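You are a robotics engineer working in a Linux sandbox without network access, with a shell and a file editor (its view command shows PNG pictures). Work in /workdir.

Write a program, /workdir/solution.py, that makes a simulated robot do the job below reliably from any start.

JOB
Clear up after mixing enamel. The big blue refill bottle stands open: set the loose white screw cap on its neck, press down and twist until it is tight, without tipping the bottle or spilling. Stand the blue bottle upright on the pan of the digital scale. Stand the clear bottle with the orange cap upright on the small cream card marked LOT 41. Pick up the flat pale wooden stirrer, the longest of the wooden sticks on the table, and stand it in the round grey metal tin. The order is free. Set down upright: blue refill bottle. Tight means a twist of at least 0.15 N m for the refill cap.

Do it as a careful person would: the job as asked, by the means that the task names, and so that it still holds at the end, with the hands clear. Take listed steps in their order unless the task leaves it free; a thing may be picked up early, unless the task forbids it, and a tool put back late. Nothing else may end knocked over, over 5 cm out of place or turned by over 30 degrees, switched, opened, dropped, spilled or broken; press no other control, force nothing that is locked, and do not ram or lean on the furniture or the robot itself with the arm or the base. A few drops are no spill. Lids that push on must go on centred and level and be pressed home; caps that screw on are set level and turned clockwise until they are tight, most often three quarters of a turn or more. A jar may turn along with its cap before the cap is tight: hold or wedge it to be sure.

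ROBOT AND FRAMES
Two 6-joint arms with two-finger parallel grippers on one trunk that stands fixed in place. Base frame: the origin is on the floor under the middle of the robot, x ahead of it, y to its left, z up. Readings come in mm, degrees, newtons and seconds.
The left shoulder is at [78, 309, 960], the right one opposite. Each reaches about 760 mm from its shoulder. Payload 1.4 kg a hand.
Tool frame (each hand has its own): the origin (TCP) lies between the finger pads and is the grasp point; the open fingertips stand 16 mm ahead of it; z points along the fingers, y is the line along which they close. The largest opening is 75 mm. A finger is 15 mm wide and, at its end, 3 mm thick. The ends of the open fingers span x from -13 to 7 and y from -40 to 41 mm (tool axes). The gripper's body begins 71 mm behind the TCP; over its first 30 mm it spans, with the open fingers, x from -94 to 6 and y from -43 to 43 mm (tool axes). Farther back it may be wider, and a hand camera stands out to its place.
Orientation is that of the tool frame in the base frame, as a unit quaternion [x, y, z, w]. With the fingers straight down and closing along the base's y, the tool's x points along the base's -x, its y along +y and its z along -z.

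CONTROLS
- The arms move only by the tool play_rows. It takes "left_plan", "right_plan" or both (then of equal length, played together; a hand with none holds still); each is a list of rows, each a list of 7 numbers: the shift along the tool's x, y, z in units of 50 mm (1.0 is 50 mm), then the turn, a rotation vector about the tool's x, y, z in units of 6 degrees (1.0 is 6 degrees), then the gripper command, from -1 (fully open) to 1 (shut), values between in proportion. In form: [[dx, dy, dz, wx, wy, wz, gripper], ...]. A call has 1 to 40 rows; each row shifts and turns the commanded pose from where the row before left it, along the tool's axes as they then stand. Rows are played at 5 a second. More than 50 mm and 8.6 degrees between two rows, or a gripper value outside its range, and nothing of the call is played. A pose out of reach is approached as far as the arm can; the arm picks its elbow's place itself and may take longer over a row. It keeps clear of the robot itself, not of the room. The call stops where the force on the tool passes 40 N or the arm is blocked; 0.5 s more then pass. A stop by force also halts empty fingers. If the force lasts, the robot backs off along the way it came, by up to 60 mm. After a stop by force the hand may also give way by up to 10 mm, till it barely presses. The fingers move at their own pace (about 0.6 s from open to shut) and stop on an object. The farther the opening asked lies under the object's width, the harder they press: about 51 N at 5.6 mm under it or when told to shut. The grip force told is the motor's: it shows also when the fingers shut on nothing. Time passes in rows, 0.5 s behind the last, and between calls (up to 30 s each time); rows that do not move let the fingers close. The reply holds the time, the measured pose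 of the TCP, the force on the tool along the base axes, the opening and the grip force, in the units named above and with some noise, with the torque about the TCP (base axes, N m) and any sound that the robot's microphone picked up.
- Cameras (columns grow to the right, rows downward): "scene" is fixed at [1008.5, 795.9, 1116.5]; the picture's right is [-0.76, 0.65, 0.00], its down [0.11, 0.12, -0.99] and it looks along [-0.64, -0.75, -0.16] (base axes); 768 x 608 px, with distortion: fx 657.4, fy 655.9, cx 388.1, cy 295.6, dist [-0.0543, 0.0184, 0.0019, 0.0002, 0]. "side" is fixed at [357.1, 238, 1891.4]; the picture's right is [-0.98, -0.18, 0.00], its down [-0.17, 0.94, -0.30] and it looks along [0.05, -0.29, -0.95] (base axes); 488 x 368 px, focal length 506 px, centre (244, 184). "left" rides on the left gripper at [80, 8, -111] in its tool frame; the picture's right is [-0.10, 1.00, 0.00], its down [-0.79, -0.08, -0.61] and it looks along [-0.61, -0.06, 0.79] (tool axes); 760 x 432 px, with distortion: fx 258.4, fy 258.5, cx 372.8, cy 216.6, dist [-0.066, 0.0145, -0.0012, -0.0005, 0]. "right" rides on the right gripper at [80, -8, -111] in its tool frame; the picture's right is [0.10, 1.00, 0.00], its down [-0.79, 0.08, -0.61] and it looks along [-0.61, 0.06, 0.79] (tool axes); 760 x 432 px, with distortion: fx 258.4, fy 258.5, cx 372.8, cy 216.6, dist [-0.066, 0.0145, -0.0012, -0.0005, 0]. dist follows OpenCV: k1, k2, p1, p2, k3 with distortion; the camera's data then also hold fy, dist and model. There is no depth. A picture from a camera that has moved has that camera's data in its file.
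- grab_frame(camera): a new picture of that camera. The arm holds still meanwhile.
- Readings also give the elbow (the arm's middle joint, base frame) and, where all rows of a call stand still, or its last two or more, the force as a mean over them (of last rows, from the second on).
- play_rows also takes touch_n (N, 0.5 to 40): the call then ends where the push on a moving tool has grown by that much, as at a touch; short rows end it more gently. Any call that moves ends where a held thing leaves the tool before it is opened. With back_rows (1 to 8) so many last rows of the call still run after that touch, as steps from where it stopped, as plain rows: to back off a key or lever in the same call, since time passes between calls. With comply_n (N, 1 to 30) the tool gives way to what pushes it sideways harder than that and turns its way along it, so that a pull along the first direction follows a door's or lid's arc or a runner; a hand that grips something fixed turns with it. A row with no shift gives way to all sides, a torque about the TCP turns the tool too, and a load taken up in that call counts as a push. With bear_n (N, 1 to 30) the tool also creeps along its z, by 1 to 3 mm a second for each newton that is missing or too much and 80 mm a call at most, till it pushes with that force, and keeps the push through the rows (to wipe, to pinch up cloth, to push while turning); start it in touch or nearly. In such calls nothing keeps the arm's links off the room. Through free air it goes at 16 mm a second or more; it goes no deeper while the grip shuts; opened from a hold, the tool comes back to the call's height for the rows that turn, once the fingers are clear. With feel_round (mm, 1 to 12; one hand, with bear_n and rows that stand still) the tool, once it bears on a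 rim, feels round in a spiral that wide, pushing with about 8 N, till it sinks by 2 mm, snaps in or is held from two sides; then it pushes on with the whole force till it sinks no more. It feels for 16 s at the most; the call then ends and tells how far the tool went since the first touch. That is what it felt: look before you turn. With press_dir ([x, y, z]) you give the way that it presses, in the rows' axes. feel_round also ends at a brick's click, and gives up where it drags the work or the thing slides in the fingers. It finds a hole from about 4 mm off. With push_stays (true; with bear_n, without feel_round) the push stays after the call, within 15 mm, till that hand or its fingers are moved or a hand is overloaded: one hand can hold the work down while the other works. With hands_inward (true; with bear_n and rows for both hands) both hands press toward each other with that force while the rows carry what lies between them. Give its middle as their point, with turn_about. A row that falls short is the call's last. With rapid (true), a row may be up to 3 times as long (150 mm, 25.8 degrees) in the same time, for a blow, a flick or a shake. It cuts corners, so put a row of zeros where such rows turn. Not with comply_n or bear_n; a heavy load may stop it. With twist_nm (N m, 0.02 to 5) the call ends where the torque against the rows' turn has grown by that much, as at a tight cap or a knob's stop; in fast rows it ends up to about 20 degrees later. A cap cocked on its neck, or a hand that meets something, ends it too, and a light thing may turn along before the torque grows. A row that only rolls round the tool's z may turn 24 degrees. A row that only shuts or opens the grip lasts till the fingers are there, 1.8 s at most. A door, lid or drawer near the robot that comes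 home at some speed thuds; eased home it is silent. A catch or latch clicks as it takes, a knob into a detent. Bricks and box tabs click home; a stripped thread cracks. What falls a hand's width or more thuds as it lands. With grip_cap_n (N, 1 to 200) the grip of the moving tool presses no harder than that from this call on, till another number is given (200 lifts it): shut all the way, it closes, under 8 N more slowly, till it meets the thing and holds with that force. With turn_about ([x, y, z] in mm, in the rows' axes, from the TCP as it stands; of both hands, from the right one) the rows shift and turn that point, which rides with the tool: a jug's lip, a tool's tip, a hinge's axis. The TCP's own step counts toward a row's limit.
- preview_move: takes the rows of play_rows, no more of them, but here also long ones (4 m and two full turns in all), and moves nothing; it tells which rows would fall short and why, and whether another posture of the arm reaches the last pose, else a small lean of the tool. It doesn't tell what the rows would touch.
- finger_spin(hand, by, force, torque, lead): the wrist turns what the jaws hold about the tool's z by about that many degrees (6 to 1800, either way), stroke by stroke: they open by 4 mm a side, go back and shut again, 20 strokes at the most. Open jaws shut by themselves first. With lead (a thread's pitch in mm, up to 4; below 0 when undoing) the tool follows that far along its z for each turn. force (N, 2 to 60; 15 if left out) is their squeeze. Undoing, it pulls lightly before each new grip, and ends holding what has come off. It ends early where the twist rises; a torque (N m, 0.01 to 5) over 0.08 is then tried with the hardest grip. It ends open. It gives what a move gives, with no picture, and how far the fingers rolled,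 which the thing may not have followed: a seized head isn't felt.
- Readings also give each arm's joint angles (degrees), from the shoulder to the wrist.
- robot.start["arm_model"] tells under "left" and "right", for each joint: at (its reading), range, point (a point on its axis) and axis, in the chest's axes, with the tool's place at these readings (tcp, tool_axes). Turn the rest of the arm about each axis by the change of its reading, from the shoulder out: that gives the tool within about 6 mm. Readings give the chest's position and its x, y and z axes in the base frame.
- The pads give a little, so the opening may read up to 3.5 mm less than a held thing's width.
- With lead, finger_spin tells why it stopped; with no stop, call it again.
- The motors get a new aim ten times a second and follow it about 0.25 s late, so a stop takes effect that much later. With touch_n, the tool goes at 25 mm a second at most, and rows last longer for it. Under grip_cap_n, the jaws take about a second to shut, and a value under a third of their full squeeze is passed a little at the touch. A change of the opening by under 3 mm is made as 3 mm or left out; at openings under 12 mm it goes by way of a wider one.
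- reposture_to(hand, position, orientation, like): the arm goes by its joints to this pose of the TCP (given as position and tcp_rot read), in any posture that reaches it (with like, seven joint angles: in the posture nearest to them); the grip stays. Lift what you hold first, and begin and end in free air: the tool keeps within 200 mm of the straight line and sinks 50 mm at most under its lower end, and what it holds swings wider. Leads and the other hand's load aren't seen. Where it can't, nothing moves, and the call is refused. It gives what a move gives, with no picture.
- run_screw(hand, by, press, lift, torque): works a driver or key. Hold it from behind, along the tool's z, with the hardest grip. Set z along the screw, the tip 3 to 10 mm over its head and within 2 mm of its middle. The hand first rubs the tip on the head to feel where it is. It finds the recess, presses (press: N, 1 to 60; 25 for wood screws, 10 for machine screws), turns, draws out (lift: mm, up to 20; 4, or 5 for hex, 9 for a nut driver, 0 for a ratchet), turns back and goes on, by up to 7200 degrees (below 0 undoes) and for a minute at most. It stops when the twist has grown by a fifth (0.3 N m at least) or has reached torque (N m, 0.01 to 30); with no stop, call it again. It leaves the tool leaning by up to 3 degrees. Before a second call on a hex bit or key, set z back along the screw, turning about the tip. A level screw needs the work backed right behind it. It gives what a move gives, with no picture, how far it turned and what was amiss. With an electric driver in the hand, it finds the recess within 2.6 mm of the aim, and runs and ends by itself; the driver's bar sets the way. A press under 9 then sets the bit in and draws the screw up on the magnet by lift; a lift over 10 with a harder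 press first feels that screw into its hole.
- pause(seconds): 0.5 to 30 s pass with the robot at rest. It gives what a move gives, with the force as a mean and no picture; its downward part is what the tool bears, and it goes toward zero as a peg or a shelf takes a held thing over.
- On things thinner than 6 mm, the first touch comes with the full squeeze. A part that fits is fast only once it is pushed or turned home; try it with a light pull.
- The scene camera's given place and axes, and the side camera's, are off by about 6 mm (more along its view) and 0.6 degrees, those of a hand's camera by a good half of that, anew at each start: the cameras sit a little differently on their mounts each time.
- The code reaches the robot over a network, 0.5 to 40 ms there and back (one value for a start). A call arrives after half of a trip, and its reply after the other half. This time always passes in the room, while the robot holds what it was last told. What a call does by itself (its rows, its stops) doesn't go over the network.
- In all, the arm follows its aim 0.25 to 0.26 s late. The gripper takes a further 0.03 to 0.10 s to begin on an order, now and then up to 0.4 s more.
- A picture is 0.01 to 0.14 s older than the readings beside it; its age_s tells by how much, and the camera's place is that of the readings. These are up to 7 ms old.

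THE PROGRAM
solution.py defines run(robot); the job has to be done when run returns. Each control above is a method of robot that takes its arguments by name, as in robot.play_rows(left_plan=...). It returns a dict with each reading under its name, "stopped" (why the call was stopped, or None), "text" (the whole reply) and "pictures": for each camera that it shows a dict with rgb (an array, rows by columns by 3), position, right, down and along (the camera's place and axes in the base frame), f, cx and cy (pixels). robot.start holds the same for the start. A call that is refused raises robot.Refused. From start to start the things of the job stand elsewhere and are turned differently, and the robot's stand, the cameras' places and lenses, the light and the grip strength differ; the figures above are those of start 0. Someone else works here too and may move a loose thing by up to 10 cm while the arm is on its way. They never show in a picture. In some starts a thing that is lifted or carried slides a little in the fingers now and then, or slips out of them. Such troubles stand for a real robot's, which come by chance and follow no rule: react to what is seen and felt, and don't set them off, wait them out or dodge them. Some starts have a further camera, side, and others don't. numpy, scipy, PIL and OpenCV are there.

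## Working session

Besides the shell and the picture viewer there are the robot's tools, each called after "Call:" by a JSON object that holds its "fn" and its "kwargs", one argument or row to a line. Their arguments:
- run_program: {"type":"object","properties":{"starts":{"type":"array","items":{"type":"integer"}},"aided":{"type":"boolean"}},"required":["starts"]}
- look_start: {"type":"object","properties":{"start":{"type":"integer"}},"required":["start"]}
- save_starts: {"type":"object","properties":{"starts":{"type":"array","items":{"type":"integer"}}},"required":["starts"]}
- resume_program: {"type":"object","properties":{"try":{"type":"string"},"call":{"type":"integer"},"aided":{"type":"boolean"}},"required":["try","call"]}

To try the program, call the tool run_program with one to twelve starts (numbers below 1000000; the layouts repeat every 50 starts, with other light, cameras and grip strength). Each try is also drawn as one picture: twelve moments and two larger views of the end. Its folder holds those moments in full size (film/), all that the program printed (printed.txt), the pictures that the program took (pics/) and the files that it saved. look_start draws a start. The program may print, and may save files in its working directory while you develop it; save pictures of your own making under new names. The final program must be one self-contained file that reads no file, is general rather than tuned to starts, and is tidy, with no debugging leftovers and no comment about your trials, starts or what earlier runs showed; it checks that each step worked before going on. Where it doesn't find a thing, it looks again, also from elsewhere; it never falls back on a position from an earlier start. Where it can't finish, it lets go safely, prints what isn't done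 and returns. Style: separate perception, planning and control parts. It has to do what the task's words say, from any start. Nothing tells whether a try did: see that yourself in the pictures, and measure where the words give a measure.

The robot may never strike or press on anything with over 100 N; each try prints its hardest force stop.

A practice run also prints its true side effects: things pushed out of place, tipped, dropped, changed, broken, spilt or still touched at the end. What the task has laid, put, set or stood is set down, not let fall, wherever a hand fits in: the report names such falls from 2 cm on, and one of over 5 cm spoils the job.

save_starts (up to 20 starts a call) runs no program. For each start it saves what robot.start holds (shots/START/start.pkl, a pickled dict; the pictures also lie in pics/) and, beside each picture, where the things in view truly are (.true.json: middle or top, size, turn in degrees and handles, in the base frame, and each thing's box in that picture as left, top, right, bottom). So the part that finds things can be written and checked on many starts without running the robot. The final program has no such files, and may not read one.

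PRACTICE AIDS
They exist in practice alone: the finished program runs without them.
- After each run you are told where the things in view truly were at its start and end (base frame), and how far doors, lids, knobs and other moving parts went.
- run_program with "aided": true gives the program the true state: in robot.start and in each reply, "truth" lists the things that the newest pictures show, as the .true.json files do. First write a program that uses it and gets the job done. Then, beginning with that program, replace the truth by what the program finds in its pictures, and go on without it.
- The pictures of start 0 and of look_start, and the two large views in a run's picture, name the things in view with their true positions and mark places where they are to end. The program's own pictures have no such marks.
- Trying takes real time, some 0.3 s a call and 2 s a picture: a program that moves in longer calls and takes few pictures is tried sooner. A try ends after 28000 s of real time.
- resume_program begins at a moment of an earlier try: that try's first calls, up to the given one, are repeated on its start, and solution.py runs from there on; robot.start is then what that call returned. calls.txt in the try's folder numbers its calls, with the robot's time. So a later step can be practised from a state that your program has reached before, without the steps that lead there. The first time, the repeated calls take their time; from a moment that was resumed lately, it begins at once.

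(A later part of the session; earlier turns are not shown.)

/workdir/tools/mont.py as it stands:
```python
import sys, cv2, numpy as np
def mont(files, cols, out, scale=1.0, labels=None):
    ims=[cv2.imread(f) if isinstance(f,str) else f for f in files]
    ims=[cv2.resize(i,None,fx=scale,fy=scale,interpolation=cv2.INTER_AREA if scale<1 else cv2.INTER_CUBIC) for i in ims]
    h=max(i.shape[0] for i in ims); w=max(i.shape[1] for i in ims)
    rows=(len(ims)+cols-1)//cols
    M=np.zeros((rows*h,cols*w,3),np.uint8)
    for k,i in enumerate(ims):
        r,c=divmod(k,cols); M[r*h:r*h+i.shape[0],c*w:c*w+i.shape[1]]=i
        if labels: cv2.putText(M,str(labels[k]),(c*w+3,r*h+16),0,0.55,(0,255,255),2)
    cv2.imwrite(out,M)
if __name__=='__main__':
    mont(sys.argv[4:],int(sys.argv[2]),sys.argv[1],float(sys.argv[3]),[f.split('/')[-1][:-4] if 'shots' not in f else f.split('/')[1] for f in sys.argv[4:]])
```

```bash
cd /workdir; ls runs/005_start0 runs/005_start0/pics; grep -v '^left_\|^right_\|^chest' runs/005_start0/printed.txt | cut -c1-900 | head -70; head -8 runs/005_start0/calls.txt
```

```text
runs/005_start0:
calls.txt
film
film.png
pics
printed.txt
solution.py

runs/005_start0/pics:
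000_left.json
000_left.png
000_right.json
000_right.png
000_scene.json
000_scene.png
000_side.json
000_side.png
046_right.json
046_right.png
051_right.json
051_right.png
053_right.json
053_right.png
/workdir/runs/005_start0 True 3.13.15 (main, Aug  5 2026, 12:25:43) [GCC 15.3.0] 2 ['Refused', '_answer', '_n', 'start']
dict_keys(['stopped', 'text', 'time', 'left_position', 'left_tcp_rot', 'left_wrist_force', 'left_ft_torque', 'left_gripper_width', 'left_grip_force', 'left_joint angles', 'left_elbow', 'right_position', 'right_tcp_rot', 'right_wrist_force', 'right_ft_torque', 'right_gripper_width', 'right_grip_force', 'right_joint angles', 'right_elbow', 'chest position', 'chest axes', 'truth', 'pictures', 'arm_model'])
zero 1.0 [282.2, -174.1, 1020.8] [-0.001, 1.0, 0.0, -0.007] [-0.1, -0.5, -0.2] [-0.01, -0.03, 0.01] 75.0 [25.2, 6.1, 0.0, 89.0, 85.6, 89.7, 25.1] None []
time: 1.0
right joints allow a turn about the tool's z of: [90.0, -150.0]
dict_keys(['stopped', 'text', 'time', 'left_position', 'left_tcp_rot', 'left_wrist_force', 'left_mean force', 'left_ft_torque', 'left_gripper_width', 'left_grip_force', 'left_joint angles', 'left_elbow', 'right_position', 'right_tcp_rot', 'right_wrist_force', 'right_mean force', 'right_ft_torque', 'right_gripper_width', 'right_grip_force', 'right_joint angles', 'right_elbow', "right joints allow a turn about the tool's z of", 'chest position', 'chest axes', 'truth', 'pictures'])
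zero 1.9 [282.2, -174.1, 1020.8] [-0.001, 1.0, 0.0, -0.007] [0.2, -0.2, 1.1] [-0.03, 0.01, 0.02] 75.0 [25.2, 6.1, 0.0, 89.0, 85.6, 89.7, 25.1] None []
zero 2.8 [282.2, -174.1, 1020.8] [-0.001, 1.0, 0.0, -0.007] [0.5, -0.4, 0.4] [-0.03, 0.01, 0.0] 75.0 [25.2, 6.1, 0.0, 89.0, 85.6, 89.7, 25.1] None []
zero 3.8 [282.2, -174.1, 1020.8] [-0.001, 1.0, 0.0, -0.007] [-0.2, 0.7, -0.4] [0.0, -0.01, 0.04] 75.0 [25.2, 6.1, 0.0, 89.0, 85.6, 89.7, 25.1] None []
fwd100 4.9 [339.3, -174.5, 1019.9] [0.001, 1.0, 0.001, -0.004] [-0.9, 0.7, -0.6] [0.01, -0.04, -0.01] 75.0 [21.1, 17.8, 0.0, 74.9, 87.6, 89.7, 21.2] None []
zero 5.8 [339.3, -174.5, 1019.9] [0.001, 1.0, 0.001, -0.004] [-2.4, -1.6, -1.5] [-0.03, -0.01, -0.01] 75.0 [21.1, 17.8, 0.0, 74.9, 87.6, 89.7, 21.1] None []
zero 6.8 [339.3, -174.5, 1019.9] [0.001, 1.0, 0.001, -0.004] [-2.6, -0.9, -1.0] [0.04, -0.01, -0.02] 75.0 [21.1, 17.8, 0.0, 74.9, 87.6, 89.7, 21.1] None []
zero 7.7 [339.3, -174.6, 1019.9] [0.001, 1.0, 0.001, -0.004] [-1.6, -0.7, -1.2] [0.0, 0.0, -0.03] 75.0 [21.1, 17.8, 0.0, 74.9, 87.6, 89.7, 21.1] None []
down2 8.4 [340.3, -173.9, 1019.4] [0.001, 1.0, 0.002, -0.002] [1.0, 1.6, 1.5] [0.01, 0.04, -0.03] 75.0 [21.1, 17.7, 0.0, 75.0, 87.3, 89.7, 21.1] None []
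down2 9.1 [340.4, -174.0, 1017.6] [0.001, 1.0, 0.002, -0.002] [1.0, -0.1, 2.1] [-0.02, 0.03, -0.03] 75.0 [21.1, 17.8, 0.0, 75.4, 87.0, 89.7, 21.1] None []
down2 9.9 [339.3, -174.1, 1015.0] [0.0, 1.0, 0.001, -0.004] [1.8, 1.5, 1.0] [-0.02, 0.01, 0.0] 75.0 [21.1, 17.7, 0.0, 76.1, 86.6, 89.7, 21.1] None []
down2 10.6 [339.9, -174.0, 1011.6] [0.0, 1.0, 0.001, -0.004] [3.0, 1.3, 2.4] [-0.03, 0.07, 0.02] 75.0 [21.1, 17.7, 0.0, 76.9, 85.8, 89.7, 21.2] None []
down2 11.3 [339.9, -173.8, 1009.6] [0.0, 1.0, 0.0, -0.005] [-1.2, -0.7, 0.5] [-0.04, 0.05, -0.01] 75.0 [21.2, 17.7, 0.0, 77.3, 85.5, 89.7, 21.1] None []
down2 12.1 [339.8, -173.9, 1007.3] [0.0, 1.0, 0.0, -0.005] [6.9, 2.4, 4.1] [-0.01, 0.06, -0.01] 75.0 [21.2, 17.7, 0.0, 78.0, 84.9, 89.7, 21.1] None []
down2 12.8 [340.1, -174.3, 1004.8] [0.0, 1.0, 0.0, -0.006] [5.5, 3.8, 2.7] [-0.01, 0.05, -0.05] 75.0 [21.1, 17.7, 0.0, 78.6, 84.4, 89.7, 21.1] None []
down2 13.5 [339.4, -174.1, 1001.9] [0.0, 1.0, -0.001, -0.008] [2.7, 0.8, 0.9] [-0.01, 0.06, 0.0] 75.0 [21.1, 17.7, 0.0, 79.3, 83.9, 89.7, 21.1] None []
up2 14.2 [339.3, -173.9, 1001.9] [0.0, 1.0, -0.001, -0.008] [1.0, -0.4, -0.6] [0.02, 0.0, 0.03] 75.0 [21.2, 17.7, 0.0, 79.2, 84.0, 89.7, 21.1] None []
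up2 14.9 [338.7, -174.2, 1003.9] [0.0, 1.0, -0.001, -0.009] [-2.3, -0.2, -2.8] [0.03, -0.01, -0.02] 75.0 [21.2, 17.7, 0.0, 78.8, 84.5, 89.7, 21.1] None []
up2 15.7 [339.6, -174.0, 1005.7] [0.0, 1.0, 0.0, -0.007] [-1.0, -0.2, -2.1] [-0.01, -0.02, 0.03] 75.0 [21.2, 17.7, 0.0, 78.3, 84.7, 89.7, 21.1] None []
up2 16.4 [339.2, -173.9, 1008.1] [0.0, 1.0, 0.0, -0.007] [-1.2, -1.7, -1.3] [-0.03, -0.04, 0.0] 75.0 [21.2, 17.7, 0.0, 77.7, 85.3, 89.7, 21.1] None []
up2 17.1 [338.9, -174.1, 1010.3] [0.0, 1.0, 0.0, -0.007] [-2.9, -0.3, -1.7] [0.0, -0.07, 0.02] 75.0 [21.2, 17.7, 0.0, 77.2, 85.8, 89.7, 21.1] None []
up2 17.9 [339.1, -174.5, 1012.4] [0.0, 1.0, 0.0, -0.006] [-3.1, -1.0, -2.1] [0.01, -0.07, -0.05] 75.0 [21.1, 17.7, 0.0, 76.7, 86.2, 89.7, 21.1] None []
up2 18.6 [339.1, -174.6, 1015.1] [0.0, 1.0, 0.0, -0.005] [-2.8, -1.3, -2.0] [0.06, -0.05, -0.04] 75.0 [21.1, 17.7, 0.0, 76.1, 86.7, 89.7, 21.1] None []
up2 19.3 [338.7, -173.9, 1018.0] [-0.001, 1.0, 0.001, -0.004] [-3.3, -0.8, -3.0] [0.03, -0.08, -0.01] 75.0 [21.2, 17.7, 0.0, 75.4, 87.3, 89.7, 21.1] None []
y2 20.0 [339.1, -173.0, 1019.0] [-0.001, 1.0, 0.002, -0.003] [-3.0, -2.4, -2.4] [-0.02, -0.01, 0.04] 75.0 [21.3, 17.8, 0.0, 75.1, 87.4, 89.7, 21.2] None []
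y2 20.8 [338.8, -172.2, 1018.8] [-0.001, 1.0, 0.002, -0.003] [-3.4, -2.0, -2.2] [-0.03, -0.02, 0.0] 75.0 [21.5, 17.8, 0.0, 75.1, 87.3, 89.7, 21.4] None []
y2 21.5 [339.2, -171.0, 1018.6] [-0.001, 1.0, 0.002, -0.003] [-4.1, -1.5, -2.5] [0.01, 0.0, 0.05] 75.0 [21.7, 17.9, 0.0, 74.9, 87.4, 89.7, 21.6] None []
y2 22.2 [339.2, -167.8, 1018.8] [-0.001, 1.0, 0.002, -0.003] [-4.7, -1.7, -2.3] [-0.02, -0.02, 0.04] 75.0 [22.1, 18.3, 0.0, 74.5, 87.5, 89.7, 22.0] None []
y2 22.9 [339.3, -166.2, 1018.4] [-0.001, 1.0, 0.001, -0.004] [-4.9, -2.6, -3.5] [0.04, -0.01, 0.06] 75.0 [22.3, 18.5, 0.0, 74.3, 87.6, 89.7, 22.2] None []
y2 23.7 [339.0, -164.3, 1019.1] [-0.001, 1.0, 0.002, -0.003] [-3.6, -2.3, -2.6] [0.02, -0.04, 0.05] 75.0 [22.7, 18.5, 0.0, 74.1, 87.6, 89.7, 22.5] None []
y2 24.4 [339.4, -162.6, 1018.7] [-0.001, 1.0, 0.002, -0.003] [-3.1, -2.5, -2.9] [0.01, -0.05, 0.05] 75.0 [22.9, 18.8, 0.0, 73.8, 87.6, 89.7, 22.8] None []
y2 25.1 [338.8, -160.1, 1018.6] [-0.001, 1.0, 0.002, -0.003] [-3.7, -2.9, -2.7] [0.01, 0.0, 0.04] 75.0 [23.3, 18.9, 0.0, 73.8, 87.6, 89.7, 23.2] None []
-y2 25.8 [338.6, -160.4, 1018.7] [-0.001, 1.0, 0.001, -0.004] [-4.3, -2.6, -2.7] [0.02, -0.01, 0.03] 75.0 [23.3, 18.9, 0.0, 73.8, 87.7, 89.7, 23.2] None []
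-y2 26.6 [339.4, -161.5, 1018.8] [0.001, 1.0, 0.002, -0.003] [-2.3, -0.2, -1.2] [-0.01, -0.05, -0.03] 75.0 [23.0, 18.9, 0.0, 73.7, 87.7, 89.7, 23.1] None []
-y2 27.3 [339.8, -162.5, 1018.8] [0.0, 1.0, 0.002, -0.003] [1.0, 0.6, 1.0] [-0.03, 0.04, 0.0] 75.0 [22.8, 18.8, 0.0, 73.7, 87.6, 89.7, 22.9] None []
-y2 28.0 [339.3, -164.1, 1017.4] [0.001, 1.0, 0.0, -0.005] [-1.7, 0.1, -0.3] [-0.01, -0.06, -0.08] 75.0 [22.7, 18.8, 0.0, 74.1, 87.6, 89.7, 22.7] None []
-y2 28.7 [339.9, -165.8, 1017.4] [0.001, 1.0, 0.0, -0.005] [1.5, 1.3, 0.4] [0.05, -0.01, -0.04] 75.0 [22.4, 18.8, 0.0, 74.1, 87.7, 89.7, 22.5] None []
-y2 29.5 [340.4, -168.2, 1016.1] [0.001, 1.0, 0.0, -0.007] [3.8, 1.6, 2.0] [-0.03, 0.05, -0.06] 75.0 [22.0, 18.8, 0.0, 74.4, 87.5, 89.7, 22.0] None []
-y2 30.2 [340.2, -170.7, 1016.2] [0.001, 1.0, -0.001, -0.009] [2.0, 0.4, 1.1] [0.02, 0.01, -0.02] 75.0 [21.6, 18.7, 0.0, 74.6, 87.6, 89.7, 21.7] None []
-y2 30.9 [339.9, -172.6, 1016.1] [0.0, 1.0, -0.001, -0.009] [1.8, 1.7, 0.7] [0.01, -0.02, -0.08] 75.0 [21.3, 18.5, 0.0, 74.9, 87.6, 89.7, 21.4] None []
taken
dict_keys(['stopped', 'text', 'taken', 'truth', 'pictures']) {'position': array([ 261.8, -180.1, 1128.3]), 'right': array([-9.530e-02,  9.954e-01, -5.000e-04]), 'down': array([0.7972, 0.0766, 0.599 ]), 'along': array([ 0.5963,  0.0567, -0.8008]), 'f': 258.4, 'cx': 372.8, 'cy': 216.6, 'fy': 258.5, 'dist': array([-0.066 ,  0.0145, -0.0012, -0.0005,  0.    ]), 'model': 'radial', 'age_s': 0.039}
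{'stopped': None, 'text': 'right hand would fall short: row 1, 2, 3, 4, 5, 6, 7, 8 (row 1: joint 4 at its end (1 is at the shoulder); short by 40.0 mm and 0.0 degrees; no clear posture reaches the last pose from here)', 'right hand would fall short': 'row 1, 2, 3, 4, 5, 6, 7, 8 (row 1: joint 4 at its end (1 is at the shoulder); short by 40.0 mm and 0.0 degrees; no clear posture reaches the last pose from here)', 'truth': [{'name': 'blue refill bottle', 'centre': [446.0, 132.0, 826.0], 'size': [56.0, 56.0, 133.0], 'yaw': -4.0, 'tilt': 0, 'foot_top_z': [760.0, 893.0]}, {'name': 'digital scale pan', 'top': [612.0, -20.0, 778.0], 'size': [146.0, 140.0], 'yaw': 90.0}, {'name': 'hardener bottle', 'centre': [378.0, -255.0, 814.0], 'size': [38.0, 38.0, 108.0], 'yaw': -133.0, 'tilt': 0, 'foot_top_z': [760.0, 868.0]}, {'name': 'lot card', 'centre': [416.0, -76.0, 760.0], 'size': [90.0, 130.0, 1.0]
time: 32.5
shut 33.6 [338.7, -173.5, 1016.5] [0.001, 1.0, 0.0, -0.009] [1.0, 1.5, 0.2] [-0.02, 0.01, -0.02] 0.0 [21.2, 18.2, 0.0, 75.2, 87.5, 89.7, 21.3] None []
half 34.8 [338.8, -173.2, 1016.5] [0.0, 1.0, 0.0, -0.007] [2.9, 1.4, 1.9] [0.04, 0.04, -0.02] 38.0 [21.3, 18.1, 0.0, 75.3, 87.3, 89.7, 21.3] None []
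time: 39.0
fingers rolled: 0.0
strokes: 0
stopped: the jaws are shut, and hold nothing
dict_keys(['stopped', 'text', 'time', 'left_position', 'left_tcp_rot', 'left_wrist_force', 'left_mean force', 'left_ft_torque', 'left_gripper_width', 'left_grip_force', 'left_joint angles', 'left_elbow', 'right_position', 'right_tcp_rot', 'right_wrist_force', 'right_mean force', 'right_ft_torque', 'right_gripper_width', 'right_grip_force', 'right_joint angles', 'right_elbow', 'chest position', 'chest axes', 'fingers rolled', 'strokes', 'truth', 'pictures'])
1 1.0 s play_rows
2 1.9 s play_rows
3 2.8 s play_rows
4 3.8 s play_rows
5 4.9 s play_rows
6 5.8 s play_rows
7 6.8 s play_rows
8 7.7 s play_rows
```

```bash
cd /workdir; mkdir -p dev; cat > dev/base.py <<'E'
import numpy as np, cv2, pickle
from scipy.spatial.transform import Rotation as Rot
def rotv(v): return cv2.Rodrigues(np.asarray(v,float))[0]
def logr(R): return Rot.from_matrix(R).as_rotvec()
def pose(R,p):
    T=np.eye(4); T[:3,:3]=R; T[:3,3]=p; return T
def inv(T): return pose(T[:3,:3].T,-T[:3,:3].T@T[:3,3])
def Rz(a): return rotv([0,0,np.radians(a)])
def Ry(a): return rotv([0,np.radians(a),0])
def Rx(a): return rotv([np.radians(a),0,0])
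DOWN=np.diag([-1.,1,-1])
def tool(p,az=0,tilt=0,roll=0): return pose(Rz(az)@Ry(-tilt)@DOWN@Rz(roll),p)
J=[0,1,3,4,5,6]
class Kin:
    def __init__(s,start,h):
        m=start['arm_model'][h]; c=np.array(start['chest position'])
        s.at=np.array(m['at'])[J]; s.rng=np.array(m['range'])[J]
        s.pt=np.array(m['point'])[J]+c; s.ax=np.array(m['axis'])[J]; s.ax/=np.linalg.norm(s.ax,axis=1)[:,None]
        u,_,vt=np.linalg.svd(np.array(m['tool_axes']).T)
        s.T0=pose(u@vt,np.array(m['tcp'])+c)
    def chain(s,q):
        T=np.eye(4); P=[];A=[]
        for i in range(6):
            P.append(T[:3,:3]@s.pt[i]+T[:3,3]); A.append(T[:3,:3]@s.ax[i])
            R=rotv(s.ax[i]*np.radians(q[i]-s.at[i])); T=T@pose(R,s.pt[i]-R@s.pt[i])
        return T@s.T0,np.array(P),np.array(A)
    def fk(s,q): return s.chain(q)[0]
    def ik(s,T,q0):
        q=np.array(q0,float)
        for it in range(80):
            F,P,A=s.chain(q)
            e=np.r_[T[:3,3]-F[:3,3],200*logr(T[:3,:3]@F[:3,:3].T)]
            if np.abs(e).max()<0.05: return q
            Jm=np.vstack([np.cross(A,F[:3,3]-P).T,200*A.T])
            d=np.degrees(np.linalg.solve(Jm.T@Jm+20*np.eye(6),Jm.T@e))
            q=np.clip(q+d*min(1,20/np.abs(d).max()),s.rng[:,0]+1,s.rng[:,1]-1)
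        return None
class Bot:
    def __init__(s,robot):
        s.r=robot; s.last=robot.start
        s.kin={h:Kin(robot.start if 'arm_model' in robot.start else pickle.load(open('/workdir/shots/0/start.pkl','rb')),h) for h in('left','right')}
        s.g={h:(-1. if robot.start[h+'_grip_force']<3 else 1.) for h in('left','right')}; s.log=[]
    def T(s,h): return pose(Rot.from_quat(s.last[h+'_tcp_rot']).as_matrix(),s.last[h+'_position'])
    def q(s,h): return np.array(s.last[h+'_joint angles'])[J]
    def play(s,h,rows,**k):
        for i in range(0,len(rows),40):
            s.last=s.r.play_rows(**{h+'_plan':[[float(x) for x in r] for r in rows[i:i+40]]},**k)
            if s.last['stopped']: print('STOP',s.last['stopped']); break
        return s.last
    def rows(s,h,Ts):
        out=[]
        for a,b in zip(Ts,Ts[1:]):
            d=inv(a)@b; out.append(list(d[:3,3]/50)+list(np.degrees(logr(d[:3,:3]))/6)+[s.g[h]])
        return out
    def lin(s,h,T,step=25,rstep=6,**k):
        A=s.T(h); w=logr(A[:3,:3].T@T[:3,:3]); d=T[:3,3]-A[:3,3]
        n=int(max(1,np.ceil(np.linalg.norm(d)/step),np.ceil(np.degrees(np.linalg.norm(w))/rstep)))
        return s.play(h,s.rows(h,[pose(A[:3,:3]@rotv(w*t),A[:3,3]+d*t) for t in np.linspace(0,1,n+1)]),**k)
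    def joint(s,h,q1,step=35,rstep=7):
        K=s.kin[h]; q0=s.q(h); n=2
        while True:
            Ts=[K.fk(q0+(q1-q0)*t) for t in np.linspace(0,1,n+1)]
            R=np.array(s.rows(h,Ts))
            if np.linalg.norm(R[:,:3],axis=1).max()*50<step and np.linalg.norm(R[:,3:6],axis=1).max()*6<rstep: break
            n+=1
        return s.play(h,R)
    def go(s,h,T,**k):
        q=s.kin[h].ik(T,s.q(h))
        if q is None: print('no ik',T[:3,3]); return None
        return s.joint(h,q,**k)
    def grip(s,h,g,**k):
        s.g[h]=g; return s.play(h,[[0]*6+[g]],**k)
    def still(s,h,n=2): return s.play(h,[[0]*6+[s.g[h]]]*n)
    def snap(s,cam,tag=''):
        r=s.r.grab_frame(camera=cam)
        s.log.append(dict(cam=cam,tag=tag,pic=r['pictures'][cam],truth=r.get('truth'),read={k:v for k,v in s.last.items() if k not in('pictures','text','truth','arm_model')}))
        return r
    def save(s): pickle.dump(s.log,open('log.pkl','wb'))
    def show(s,tag,h):
        r=s.last; print(tag,r['time'],r[h+'_position'],'F',r.get(h+'_mean force',r[h+'_wrist_force']),'M',r[h+'_ft_torque'],'w',r[h+'_gripper_width'],r[h+'_grip_force'],r['stopped'] or '')
E
cat > solution.py <<'E'
import sys; sys.path.insert(0,'/workdir/dev')
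from base import *
def run(robot):
    b=Bot(robot); rng=np.random.default_rng(1)
    for h,sg in(('right',-1),('left',1)):
        K=b.kin[h]; n=0
        other='left' if h=='right' else 'right'
        b.go(other,tool([200,-sg*480,1020],az=-sg*50))
        while n<16:
            p=[rng.uniform(330,620),sg*rng.uniform(-50,300),rng.uniform(950,1020)]
            az=np.degrees(np.arctan2(p[1]-sg*300,p[0]-60))
            T=tool(p,az+rng.uniform(-25,25),rng.uniform(0,50),rng.uniform(-70,70)*(n%2))
            q=K.ik(T,b.q(h))
            if q is None or q[2]<15: continue
            b.joint(h,q); b.still(h); b.snap(h); n+=1
            print(h,np.round(b.T(h)[:3,3]-T[:3,3],1),np.round(np.degrees(logr(b.T(h)[:3,:3]@T[:3,:3].T)),1),np.round(b.T(h)[:3,3]-K.fk(b.q(h))[:3,3],1))
            if n%4==0: b.snap('scene')
    b.save()
E
```

```text
(no output)
```

Call:
{"fn": "run_program", "kwargs": {
  "starts": [0,2,7],
  "aided": true
}}

```text
start 0: the program ran to its end; ended at 120 s after 106 calls; force stops 0; side effects: none; picture: runs/006_start0/film.png
truly, at the start (base frame, mm): blue refill bottle middle [446.0, 132.0, 826.0], turned -4.0 degrees; digital scale pan top [612.0, -20.0, 778.0], turned 90.0 degrees; hardener bottle middle [378.0, -255.0, 814.0], turned -133.0 degrees; lot card middle [416.0, -76.0, 760.0], turned 148.0 degrees; wooden stirrer middle [620.0, -330.0, 762.0], turned 90.0 degrees; stick tin middle [659.0, -176.0, 795.0], turned -31.0 degrees; bottle cap middle [378.0, -255.0, 864.0], turned -133.0 degrees; bottle cap middle [665.0, 380.0, 852.0], turned 90.0 degrees
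truly, at the end (base frame, mm): blue refill bottle middle [446.0, 132.0, 826.0], turned -4.0 degrees; digital scale pan top [612.0, -20.0, 778.0], turned 90.0 degrees; hardener bottle middle [378.0, -255.0, 814.0], turned -133.0 degrees; lot card middle [416.0, -76.0, 760.0], turned 148.0 degrees; wooden stirrer middle [620.0, -330.0, 762.0], turned 90.0 degrees; stick tin middle [659.0, -176.0, 795.0], turned -31.0 degrees; bottle cap middle [378.0, -255.0, 864.0], turned -133.0 degrees; digital scale middle [630.0, -20.0, 769.0], turned 90.0 degrees; refill cap middle [590.0, 190.0, 768.0], turned 90.0 degrees; digital scale tare button middle [716.0, 35.0, 779.0], slid to -0.0 (shut 0.0, open 2.0)
truly, parts that move: digital scale tare button slides from 0 (shut) to 2 (open) mm: -0 at the start, -0 to -0 on the way, -0 at the end; spray button slides from 0 (shut) to 5 (open) mm: -0 at the start, -0 to -0 on the way, -0 at the end
right [-4.8  3.4  2.8] [-0.3  0.3 -0.2] [-0.2  0.4 -0.1]
right [ 1.5 -1.1  2.7] [0.4 0.2 0.8] [-0.3  0.3 -0.2]
right [ 2.7  2.3 -5.7] [-0.5 -0.7 -0.8] [0.2 0.5 0. ]
right [-2.2 -1.6 -1.4] [0.2 1.2 0.4] [ 0.2 -0.3  0.2]
right [ 0.6 -4.   8.7] [ 0.2 -1.1 -0.9] [ 0.5 -0.1  0.2]
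right [ 2.2  4.9 -3.3] [-0.3  0.8  1.3] [0.1 0.2 0. ]
right [ 1.6 -8.8  6.5] [-0.  -1.1 -1.1] [ 0.3  0.  -0.1]
right [ 5.2  1.9 -3.6] [-0.3  0.6  1.1] [ 0.2  0.5 -0. ]
right [-1.5 -1.7  6.1] [ 0.5 -0.  -1.2] [-0.1  0.   0.2]
right [-2.7  0.1 -2.7] [0.  0.6 0.5] [ 0.1  0.3 -0.1]
right [ 2.9  3.  -2.3] [ 0.1 -0.9  0.5] [0.1 0.  0.4]
right [-0.1 -0.   5. ] [0.  0.2 0.1] [0.  0.5 0.1]
right [ 1.8  0.2 -9.1] [-0.3  0.3 -0.6] [0.1 0.5 0.5]
right [-1.9 -4.7  5.7] [ 0.2 -0.4 -0.2] [ 0.   0.2 -0.2]
right [-3.1  3.6  6.9] [ 0.7 -0.6  0.8] [-0.5  0.2  0.2]
right [ 2.2  4.2 -8.7] [-0.4  0.9 -0.4] [-0.1  0.6  0.2]
left [0.5 5.  0. ] [0.2 0.4 0.5] [ 0.2 -0.   0.6]
left [ 0.  -4.1 -0.5] [-0.1  0.3 -0.8] [-0.   0.5  0.1]
left [4.5 0.3 1.3] [-0.4 -0.7  0.9] [ 0.3 -0.3 -0.1]
left [ 0.6 -2.9  1.6] [ 0.6 -0.2 -0.1] [0.1 0.3 0.7]
left [-0.8  1.3 -1.5] [ 0.2  0.9 -0.6] [0.2 0.1 0.3]
left [6.  1.  7.9] [-0.2 -0.9 -0.1] [ 0.1  0.2 -0.4]
left [-5.8 -2.2 -5.9] [-0.4  0.3  0.4] [-0.4 -0.  -0. ]
left [ 4.8  1.8 -2.9] [0.8 0.6 0.6] [-0.3  0.2  0.2]
left [-2.1 -2.7  6.3] [ 0.2 -1.3 -0.7] [-0.1  0.3  0.2]
left [ 4.  -0.7  1.2] [-0.7  0.5 -0.5] [ 0.2  0.4 -0.1]
left [ 1.9  2.  -1.2] [ 0.1 -0.3  0.5] [-0.1  0.2  0.5]
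left [-2.5 -2.9 -2.7] [ 0.4  0.8 -0.2] [-0.2  0.2 -0.3]
left [0.3 4.5 1.2] [-0.3 -0.4  1. ] [-0.  -0.3  0.3]
left [-1.3 -5.5  3. ] [ 0.2 -0.  -1.1] [0.1 0.1 0.2]
left [ 8.4 -0.5 -6.2] [0.1 0.1 1.1] [0.1 0.1 0. ]
left [-5.5 -0.  -4.5] [ 0.9  1.  -0.8] [0.2 0.1 0.5]

start 2: the program ran to its end; ended at 123 s after 106 calls; force stops 0; side effects: none; picture: runs/006_start2/film.png
truly, at the start (base frame, mm): blue refill bottle middle [340.0, 120.0, 826.0], turned 6.0 degrees; digital scale pan top [512.0, 30.0, 778.0], turned 90.0 degrees; hardener bottle middle [282.0, -235.0, 814.0], turned 95.0 degrees; lot card middle [309.0, -34.0, 760.0], turned 7.0 degrees; wooden stirrer middle [520.0, -280.0, 762.0], turned 90.0 degrees; stick tin middle [625.0, -183.0, 795.0], turned -75.0 degrees; bottle cap middle [282.0, -235.0, 864.0], turned 95.0 degrees; digital scale middle [530.0, 30.0, 769.0], turned 90.0 degrees; refill cap middle [490.0, 240.0, 768.0], turned 90.0 degrees; digital scale tare button middle [616.0, 85.0, 779.0], slid to -0.0 (shut 0.0, open 2.0)
truly, at the end (base frame, mm): blue refill bottle middle [340.0, 120.0, 826.0], turned 6.0 degrees; digital scale pan top [512.0, 30.0, 778.0], turned 90.0 degrees; hardener bottle middle [282.0, -235.0, 814.0], turned 95.0 degrees; lot card middle [309.0, -34.0, 760.0], turned 7.0 degrees; wooden stirrer middle [520.0, -280.0, 762.0], turned 90.0 degrees; stick tin middle [625.0, -183.0, 795.0], turned -75.0 degrees; digital scale middle [530.0, 30.0, 769.0], turned 90.0 degrees; bottle cap middle [282.0, -235.0, 864.0], turned 95.0 degrees; digital scale tare button middle [616.0, 85.0, 779.0], slid to -0.0 (shut 0.0, open 2.0); refill cap middle [490.0, 240.0, 768.0], turned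 90.0 degrees; spray button middle [734.0, 187.0, 861.0], slid to -0.0 (shut 0.0, open 5.0); thinner spray bottle middle [734.0, 187.0, 805.0], turned 30.0 degrees
truly, parts that move: digital scale tare button slides from 0 (shut) to 2 (open) mm: -0 at the start, -0 to -0 on the way, -0 at the end; spray button slides from 0 (shut) to 5 (open) mm: -0 at the start, -0 to -0 on the way, -0 at the end
right [-1.2 -0.4  1.9] [-0.3 -0.2 -0.3] [0.1 0.3 0.3]
right [0.1 0.4 2.9] [0.6 0.1 0.7] [0.1 0.4 0.4]
right [ 1.3  3.3 -5.9] [-0.6  0.1 -0.5] [0.1 0.1 0.1]
right [-0.8 -3.1  1.3] [-0.1  0.6  0.4] [-0.2 -0.  -0.1]
right [ 0.  -0.2  7.9] [ 0.7 -0.7 -0.8] [ 0.2 -0.3 -0. ]
right [-0.9  1.6 -3.7] [-0.7  1.   0.8] [ 0.4 -0.1  0. ]
right [ 2.1 -5.6  7.6] [ 1.1 -1.2 -1. ] [ 0.1  0.2 -0.2]
right [ 2.3  1.5 -3.8] [-0.9  0.9  1.2] [ 0.5 -0.2 -0.2]
right [ 2.8 -2.9  3.3] [ 0.4  0.2 -1.3] [0.3 0.3 0. ]
right [-4.3 -1.2  0.7] [0.2 0.2 0.5] [ 0.2  0.3 -0.2]
right [2.9 5.6 1.8] [ 0.  -1.   0.9] [-0.3  0.1 -0. ]
right [-0.4 -0.6  2.5] [-0.  -0.   0.2] [ 0.   0.3 -0. ]
right [ -0.3  -1.  -10.5] [-0.1  1.  -1. ] [0.1 0.6 0.1]
right [ 1.2 -3.3  1.5] [-0.1 -0.2 -0.3] [0.3 0.  0.3]
right [-1.9  1.8 10.2] [ 0.8 -1.1  1. ] [-0.3  0.1  0.1]
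right [ 0.4  5.  -6.5] [-0.3  0.8 -0.5] [0.1 0.2 0.2]
left [-3.4  2.7  1.9] [0.1 0.1 0.2] [ 0.1 -0.4  0.4]
left [ 4.1 -6.1 -3.2] [-0.3  0.2 -0.8] [ 0.2 -0.2  0.3]
left [1.1 1.8 2.5] [-0.1 -0.8  0.7] [0.1 0.2 0.2]
left [ 0.5 -1.1  2.3] [ 0.6 -0.2  0. ] [ 0.2  0.2 -0.1]
left [ 2.1  0.8 -2.9] [ 0.1  0.5 -0.5] [ 0.1  0.2 -0.5]
left [0.3 0.1 4.8] [-0.3 -0.5  0.1] [ 0.  -0.2  0.3]
left [-1.9 -1.1 -1.8] [-0.2 -0.1 -0.2] [ 0.2 -0.3 -0.2]
left [ 3.9  1.6 -4.6] [0.5 0.8 0.5] [ 0.4 -0.1  0.1]
left [-1.  -1.6  6.1] [ 0.2 -1.1 -0.6] [ 0.3  0.6 -0. ]
left [ 5.  -3.1 -0.2] [-0.8  0.  -0.6] [ 0.2 -0.3  0.2]
left [0.1 2.7 0.8] [ 0.2 -0.1  0.7] [-0.1  0.  -0. ]
left [-1.5 -2.8 -4.7] [ 0.2  1.  -0.5] [-0.  -0.2 -0.1]
left [-0.8  3.7  2.4] [-0.  -0.   0.6] [-0.   0.1  0.1]
left [-0.1 -4.4  2.5] [-0.  -0.2 -0.9] [-0.1  0.3  0. ]
left [ 7.2 -0.3 -5.7] [ 0.1 -0.3  1.2] [ 0.   0.3 -0.5]
left [-2.4  0.4 -2.4] [ 0.3  1.1 -0.4] [-0.  -0.2  0.5]

start 7: the program ran to its end; ended at 121 s after 106 calls; force stops 0; side effects: none; picture: runs/006_start7/film.png
truly, at the start (base frame, mm): blue refill bottle middle [444.0, 310.0, 826.0], turned -142.0 degrees; digital scale pan top [562.0, 80.0, 778.0], turned 90.0 degrees; hardener bottle middle [378.0, -154.0, 814.0], turned -44.0 degrees; lot card middle [349.0, 69.0, 760.0], turned -17.0 degrees; wooden stirrer middle [570.0, -230.0, 762.0], turned 90.0 degrees; stick tin middle [689.0, -116.0, 795.0], turned 72.0 degrees; bottle cap middle [378.0, -154.0, 864.0], turned -44.0 degrees; bottle cap middle [615.0, 480.0, 852.0], turned 90.0 degrees; digital scale middle [580.0, 80.0, 769.0], turned 90.0 degrees; black enamel bottle middle [615.0, 480.0, 808.0], turned 90.0 degrees; refill cap middle [540.0, 290.0, 768.0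], turned 90.0 degrees
truly, at the end (base frame, mm): blue refill bottle middle [444.0, 310.0, 826.0], turned -142.0 degrees; digital scale pan top [562.0, 80.0, 778.0], turned 90.0 degrees; hardener bottle middle [378.0, -154.0, 814.0], turned -44.0 degrees; lot card middle [349.0, 69.0, 760.0], turned -17.0 degrees; wooden stirrer middle [570.0, -230.0, 762.0], turned 90.0 degrees; stick tin middle [689.0, -116.0, 795.0], turned 72.0 degrees; bottle cap middle [378.0, -154.0, 864.0], turned -44.0 degrees; digital scale middle [580.0, 80.0, 769.0], turned 90.0 degrees; digital scale tare button middle [666.0, 135.0, 779.0], slid to -0.0 (shut 0.0, open 2.0); refill cap middle [540.0, 290.0, 768.0], turned 90.0 degrees; cigarette butt middle [675.0, -291.0, 767.0], turned -20.0 degrees
truly, parts that move: digital scale tare button slides from 0 (shut) to 2 (open) mm: -0 at the start, -0 to -0 on the way, -0 at the end; spray button slides from 0 (shut) to 5 (open) mm: -0 at the start, -0 to -0 on the way, -0 at the end
right [-2.8  0.6  1.1] [-0.5  0.3 -0.5] [-0.1  0.3  0.1]
right [-0.4  1.3  3.7] [ 0.8 -0.4  0.9] [-0.  -0.4 -0.4]
right [ 2.1  1.6 -4.5] [-0.7 -0.  -0.5] [-0.1 -0.2 -0.2]
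right [-1.9 -1.8  0.4] [0.1 0.8 0.3] [ 0.5 -0.3  0.6]
right [ 1.3 -3.9  8. ] [ 0.5 -1.1 -1. ] [-0.   0.4 -0.5]
right [ 0.7  4.2 -2.1] [-0.3  0.4  1.1] [0.  0.2 0.1]
right [ 0.8 -6.2  4.6] [ 0.2 -0.8 -0.8] [-0.  -0.1 -0.2]
right [ 3.   0.9 -3.6] [-0.6  0.5  0.6] [-0.1  0.3  0.4]
right [ 0.  -1.6  6.8] [ 0.6 -0.3 -0.8] [-0.1  0.4  0.1]
right [-3.6  0.1 -2.4] [0.1 0.5 0.2] [ 0.   0.1 -0.1]
right [2.8 4.7 1.4] [ 0.3 -0.7  1.2] [-0.1  0.   0.2]
right [-0.9 -2.8 -0.8] [-0.2  0.6 -0.3] [ 0.1 -0.3  0.7]
right [ 2.2 -1.2 -6.3] [-0.3  0.6 -0.6] [-0.2  0.2  0.1]
right [ 2.2 -0.9  2.5] [-0.1 -0.5 -0.4] [0.1 0.2 0.1]
right [-5.3  0.4  4.9] [ 0.5 -0.5  0.7] [-0.1  0.2 -0.3]
right [ 1.8  3.1 -6.3] [-0.2  0.5 -0.4] [-0.3 -0.2 -0.4]
left [-0.1  3.4  1.2] [ 0.4 -0.3  0.5] [-0.  -0.1 -0.3]
left [ 2.3 -5.6 -6.3] [-0.1  0.8 -0.7] [-0.  -0.1 -0.2]
left [0.2 0.9 3.3] [-0.5 -0.5  1.1] [ 0.1  0.3 -0.3]
left [ 1.9 -2.4  3.2] [ 0.7 -0.6 -0.4] [-0.1  0.  -0.5]
left [ 0.2  0.2 -3.3] [ 0.4  1.1 -0.4] [0.5 0.1 0.5]
left [3.  2.1 7.6] [-0.3 -1.   0.2] [ 0.2 -0.2  0.6]
left [-2.  -2.4 -2.4] [-0.4 -0.2  0. ] [-0.4  0.1 -0.8]
left [ 0.8  1.9 -7.1] [1.1 1.  0.3] [ 0.1 -0.2  0.3]
left [ 0.9 -2.   7.1] [-0.3 -1.4 -0.3] [ 0.1  0.5 -0.8]
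left [ 3.5 -1.   0.4] [-0.4  0.7 -0.8] [ 0.5  0.1 -0.1]
left [0.6 2.9 1.4] [-0.2 -0.3  0.8] [ 0.2  0.2 -0.1]
left [-1.4 -2.2 -5.3] [ 0.6  1.1 -0.5] [0.3 0.  0.1]
left [0.7 4.6 2.9] [-0.  -0.5  0.9] [ 0.4 -0.   0.3]
left [-0.5 -7.   1.6] [-0.1 -0.  -1. ] [0.2 0.5 0.1]
left [ 7.2  0.2 -5.8] [ 0.3 -0.   1.2] [-0.2  0.1 -0.3]
left [-3.8  2.3 -4.2] [ 0.5  1.1 -0.5] [0.  0.2 0.2]
```

```bash
cd /workdir; python3 tools/mont.py view/a.png 3 0.85 $(ls runs/006_start0/pics/*_right.png | sed -n 2,10p); python3 tools/mont.py view/b.png 4 0.62 $(ls runs/006_start7/pics/*_scene.png | sed -n 2,5p) $(ls runs/006_start2/pics/*_scene.png | sed -n 2,9p)
```

```text
(no output)
```

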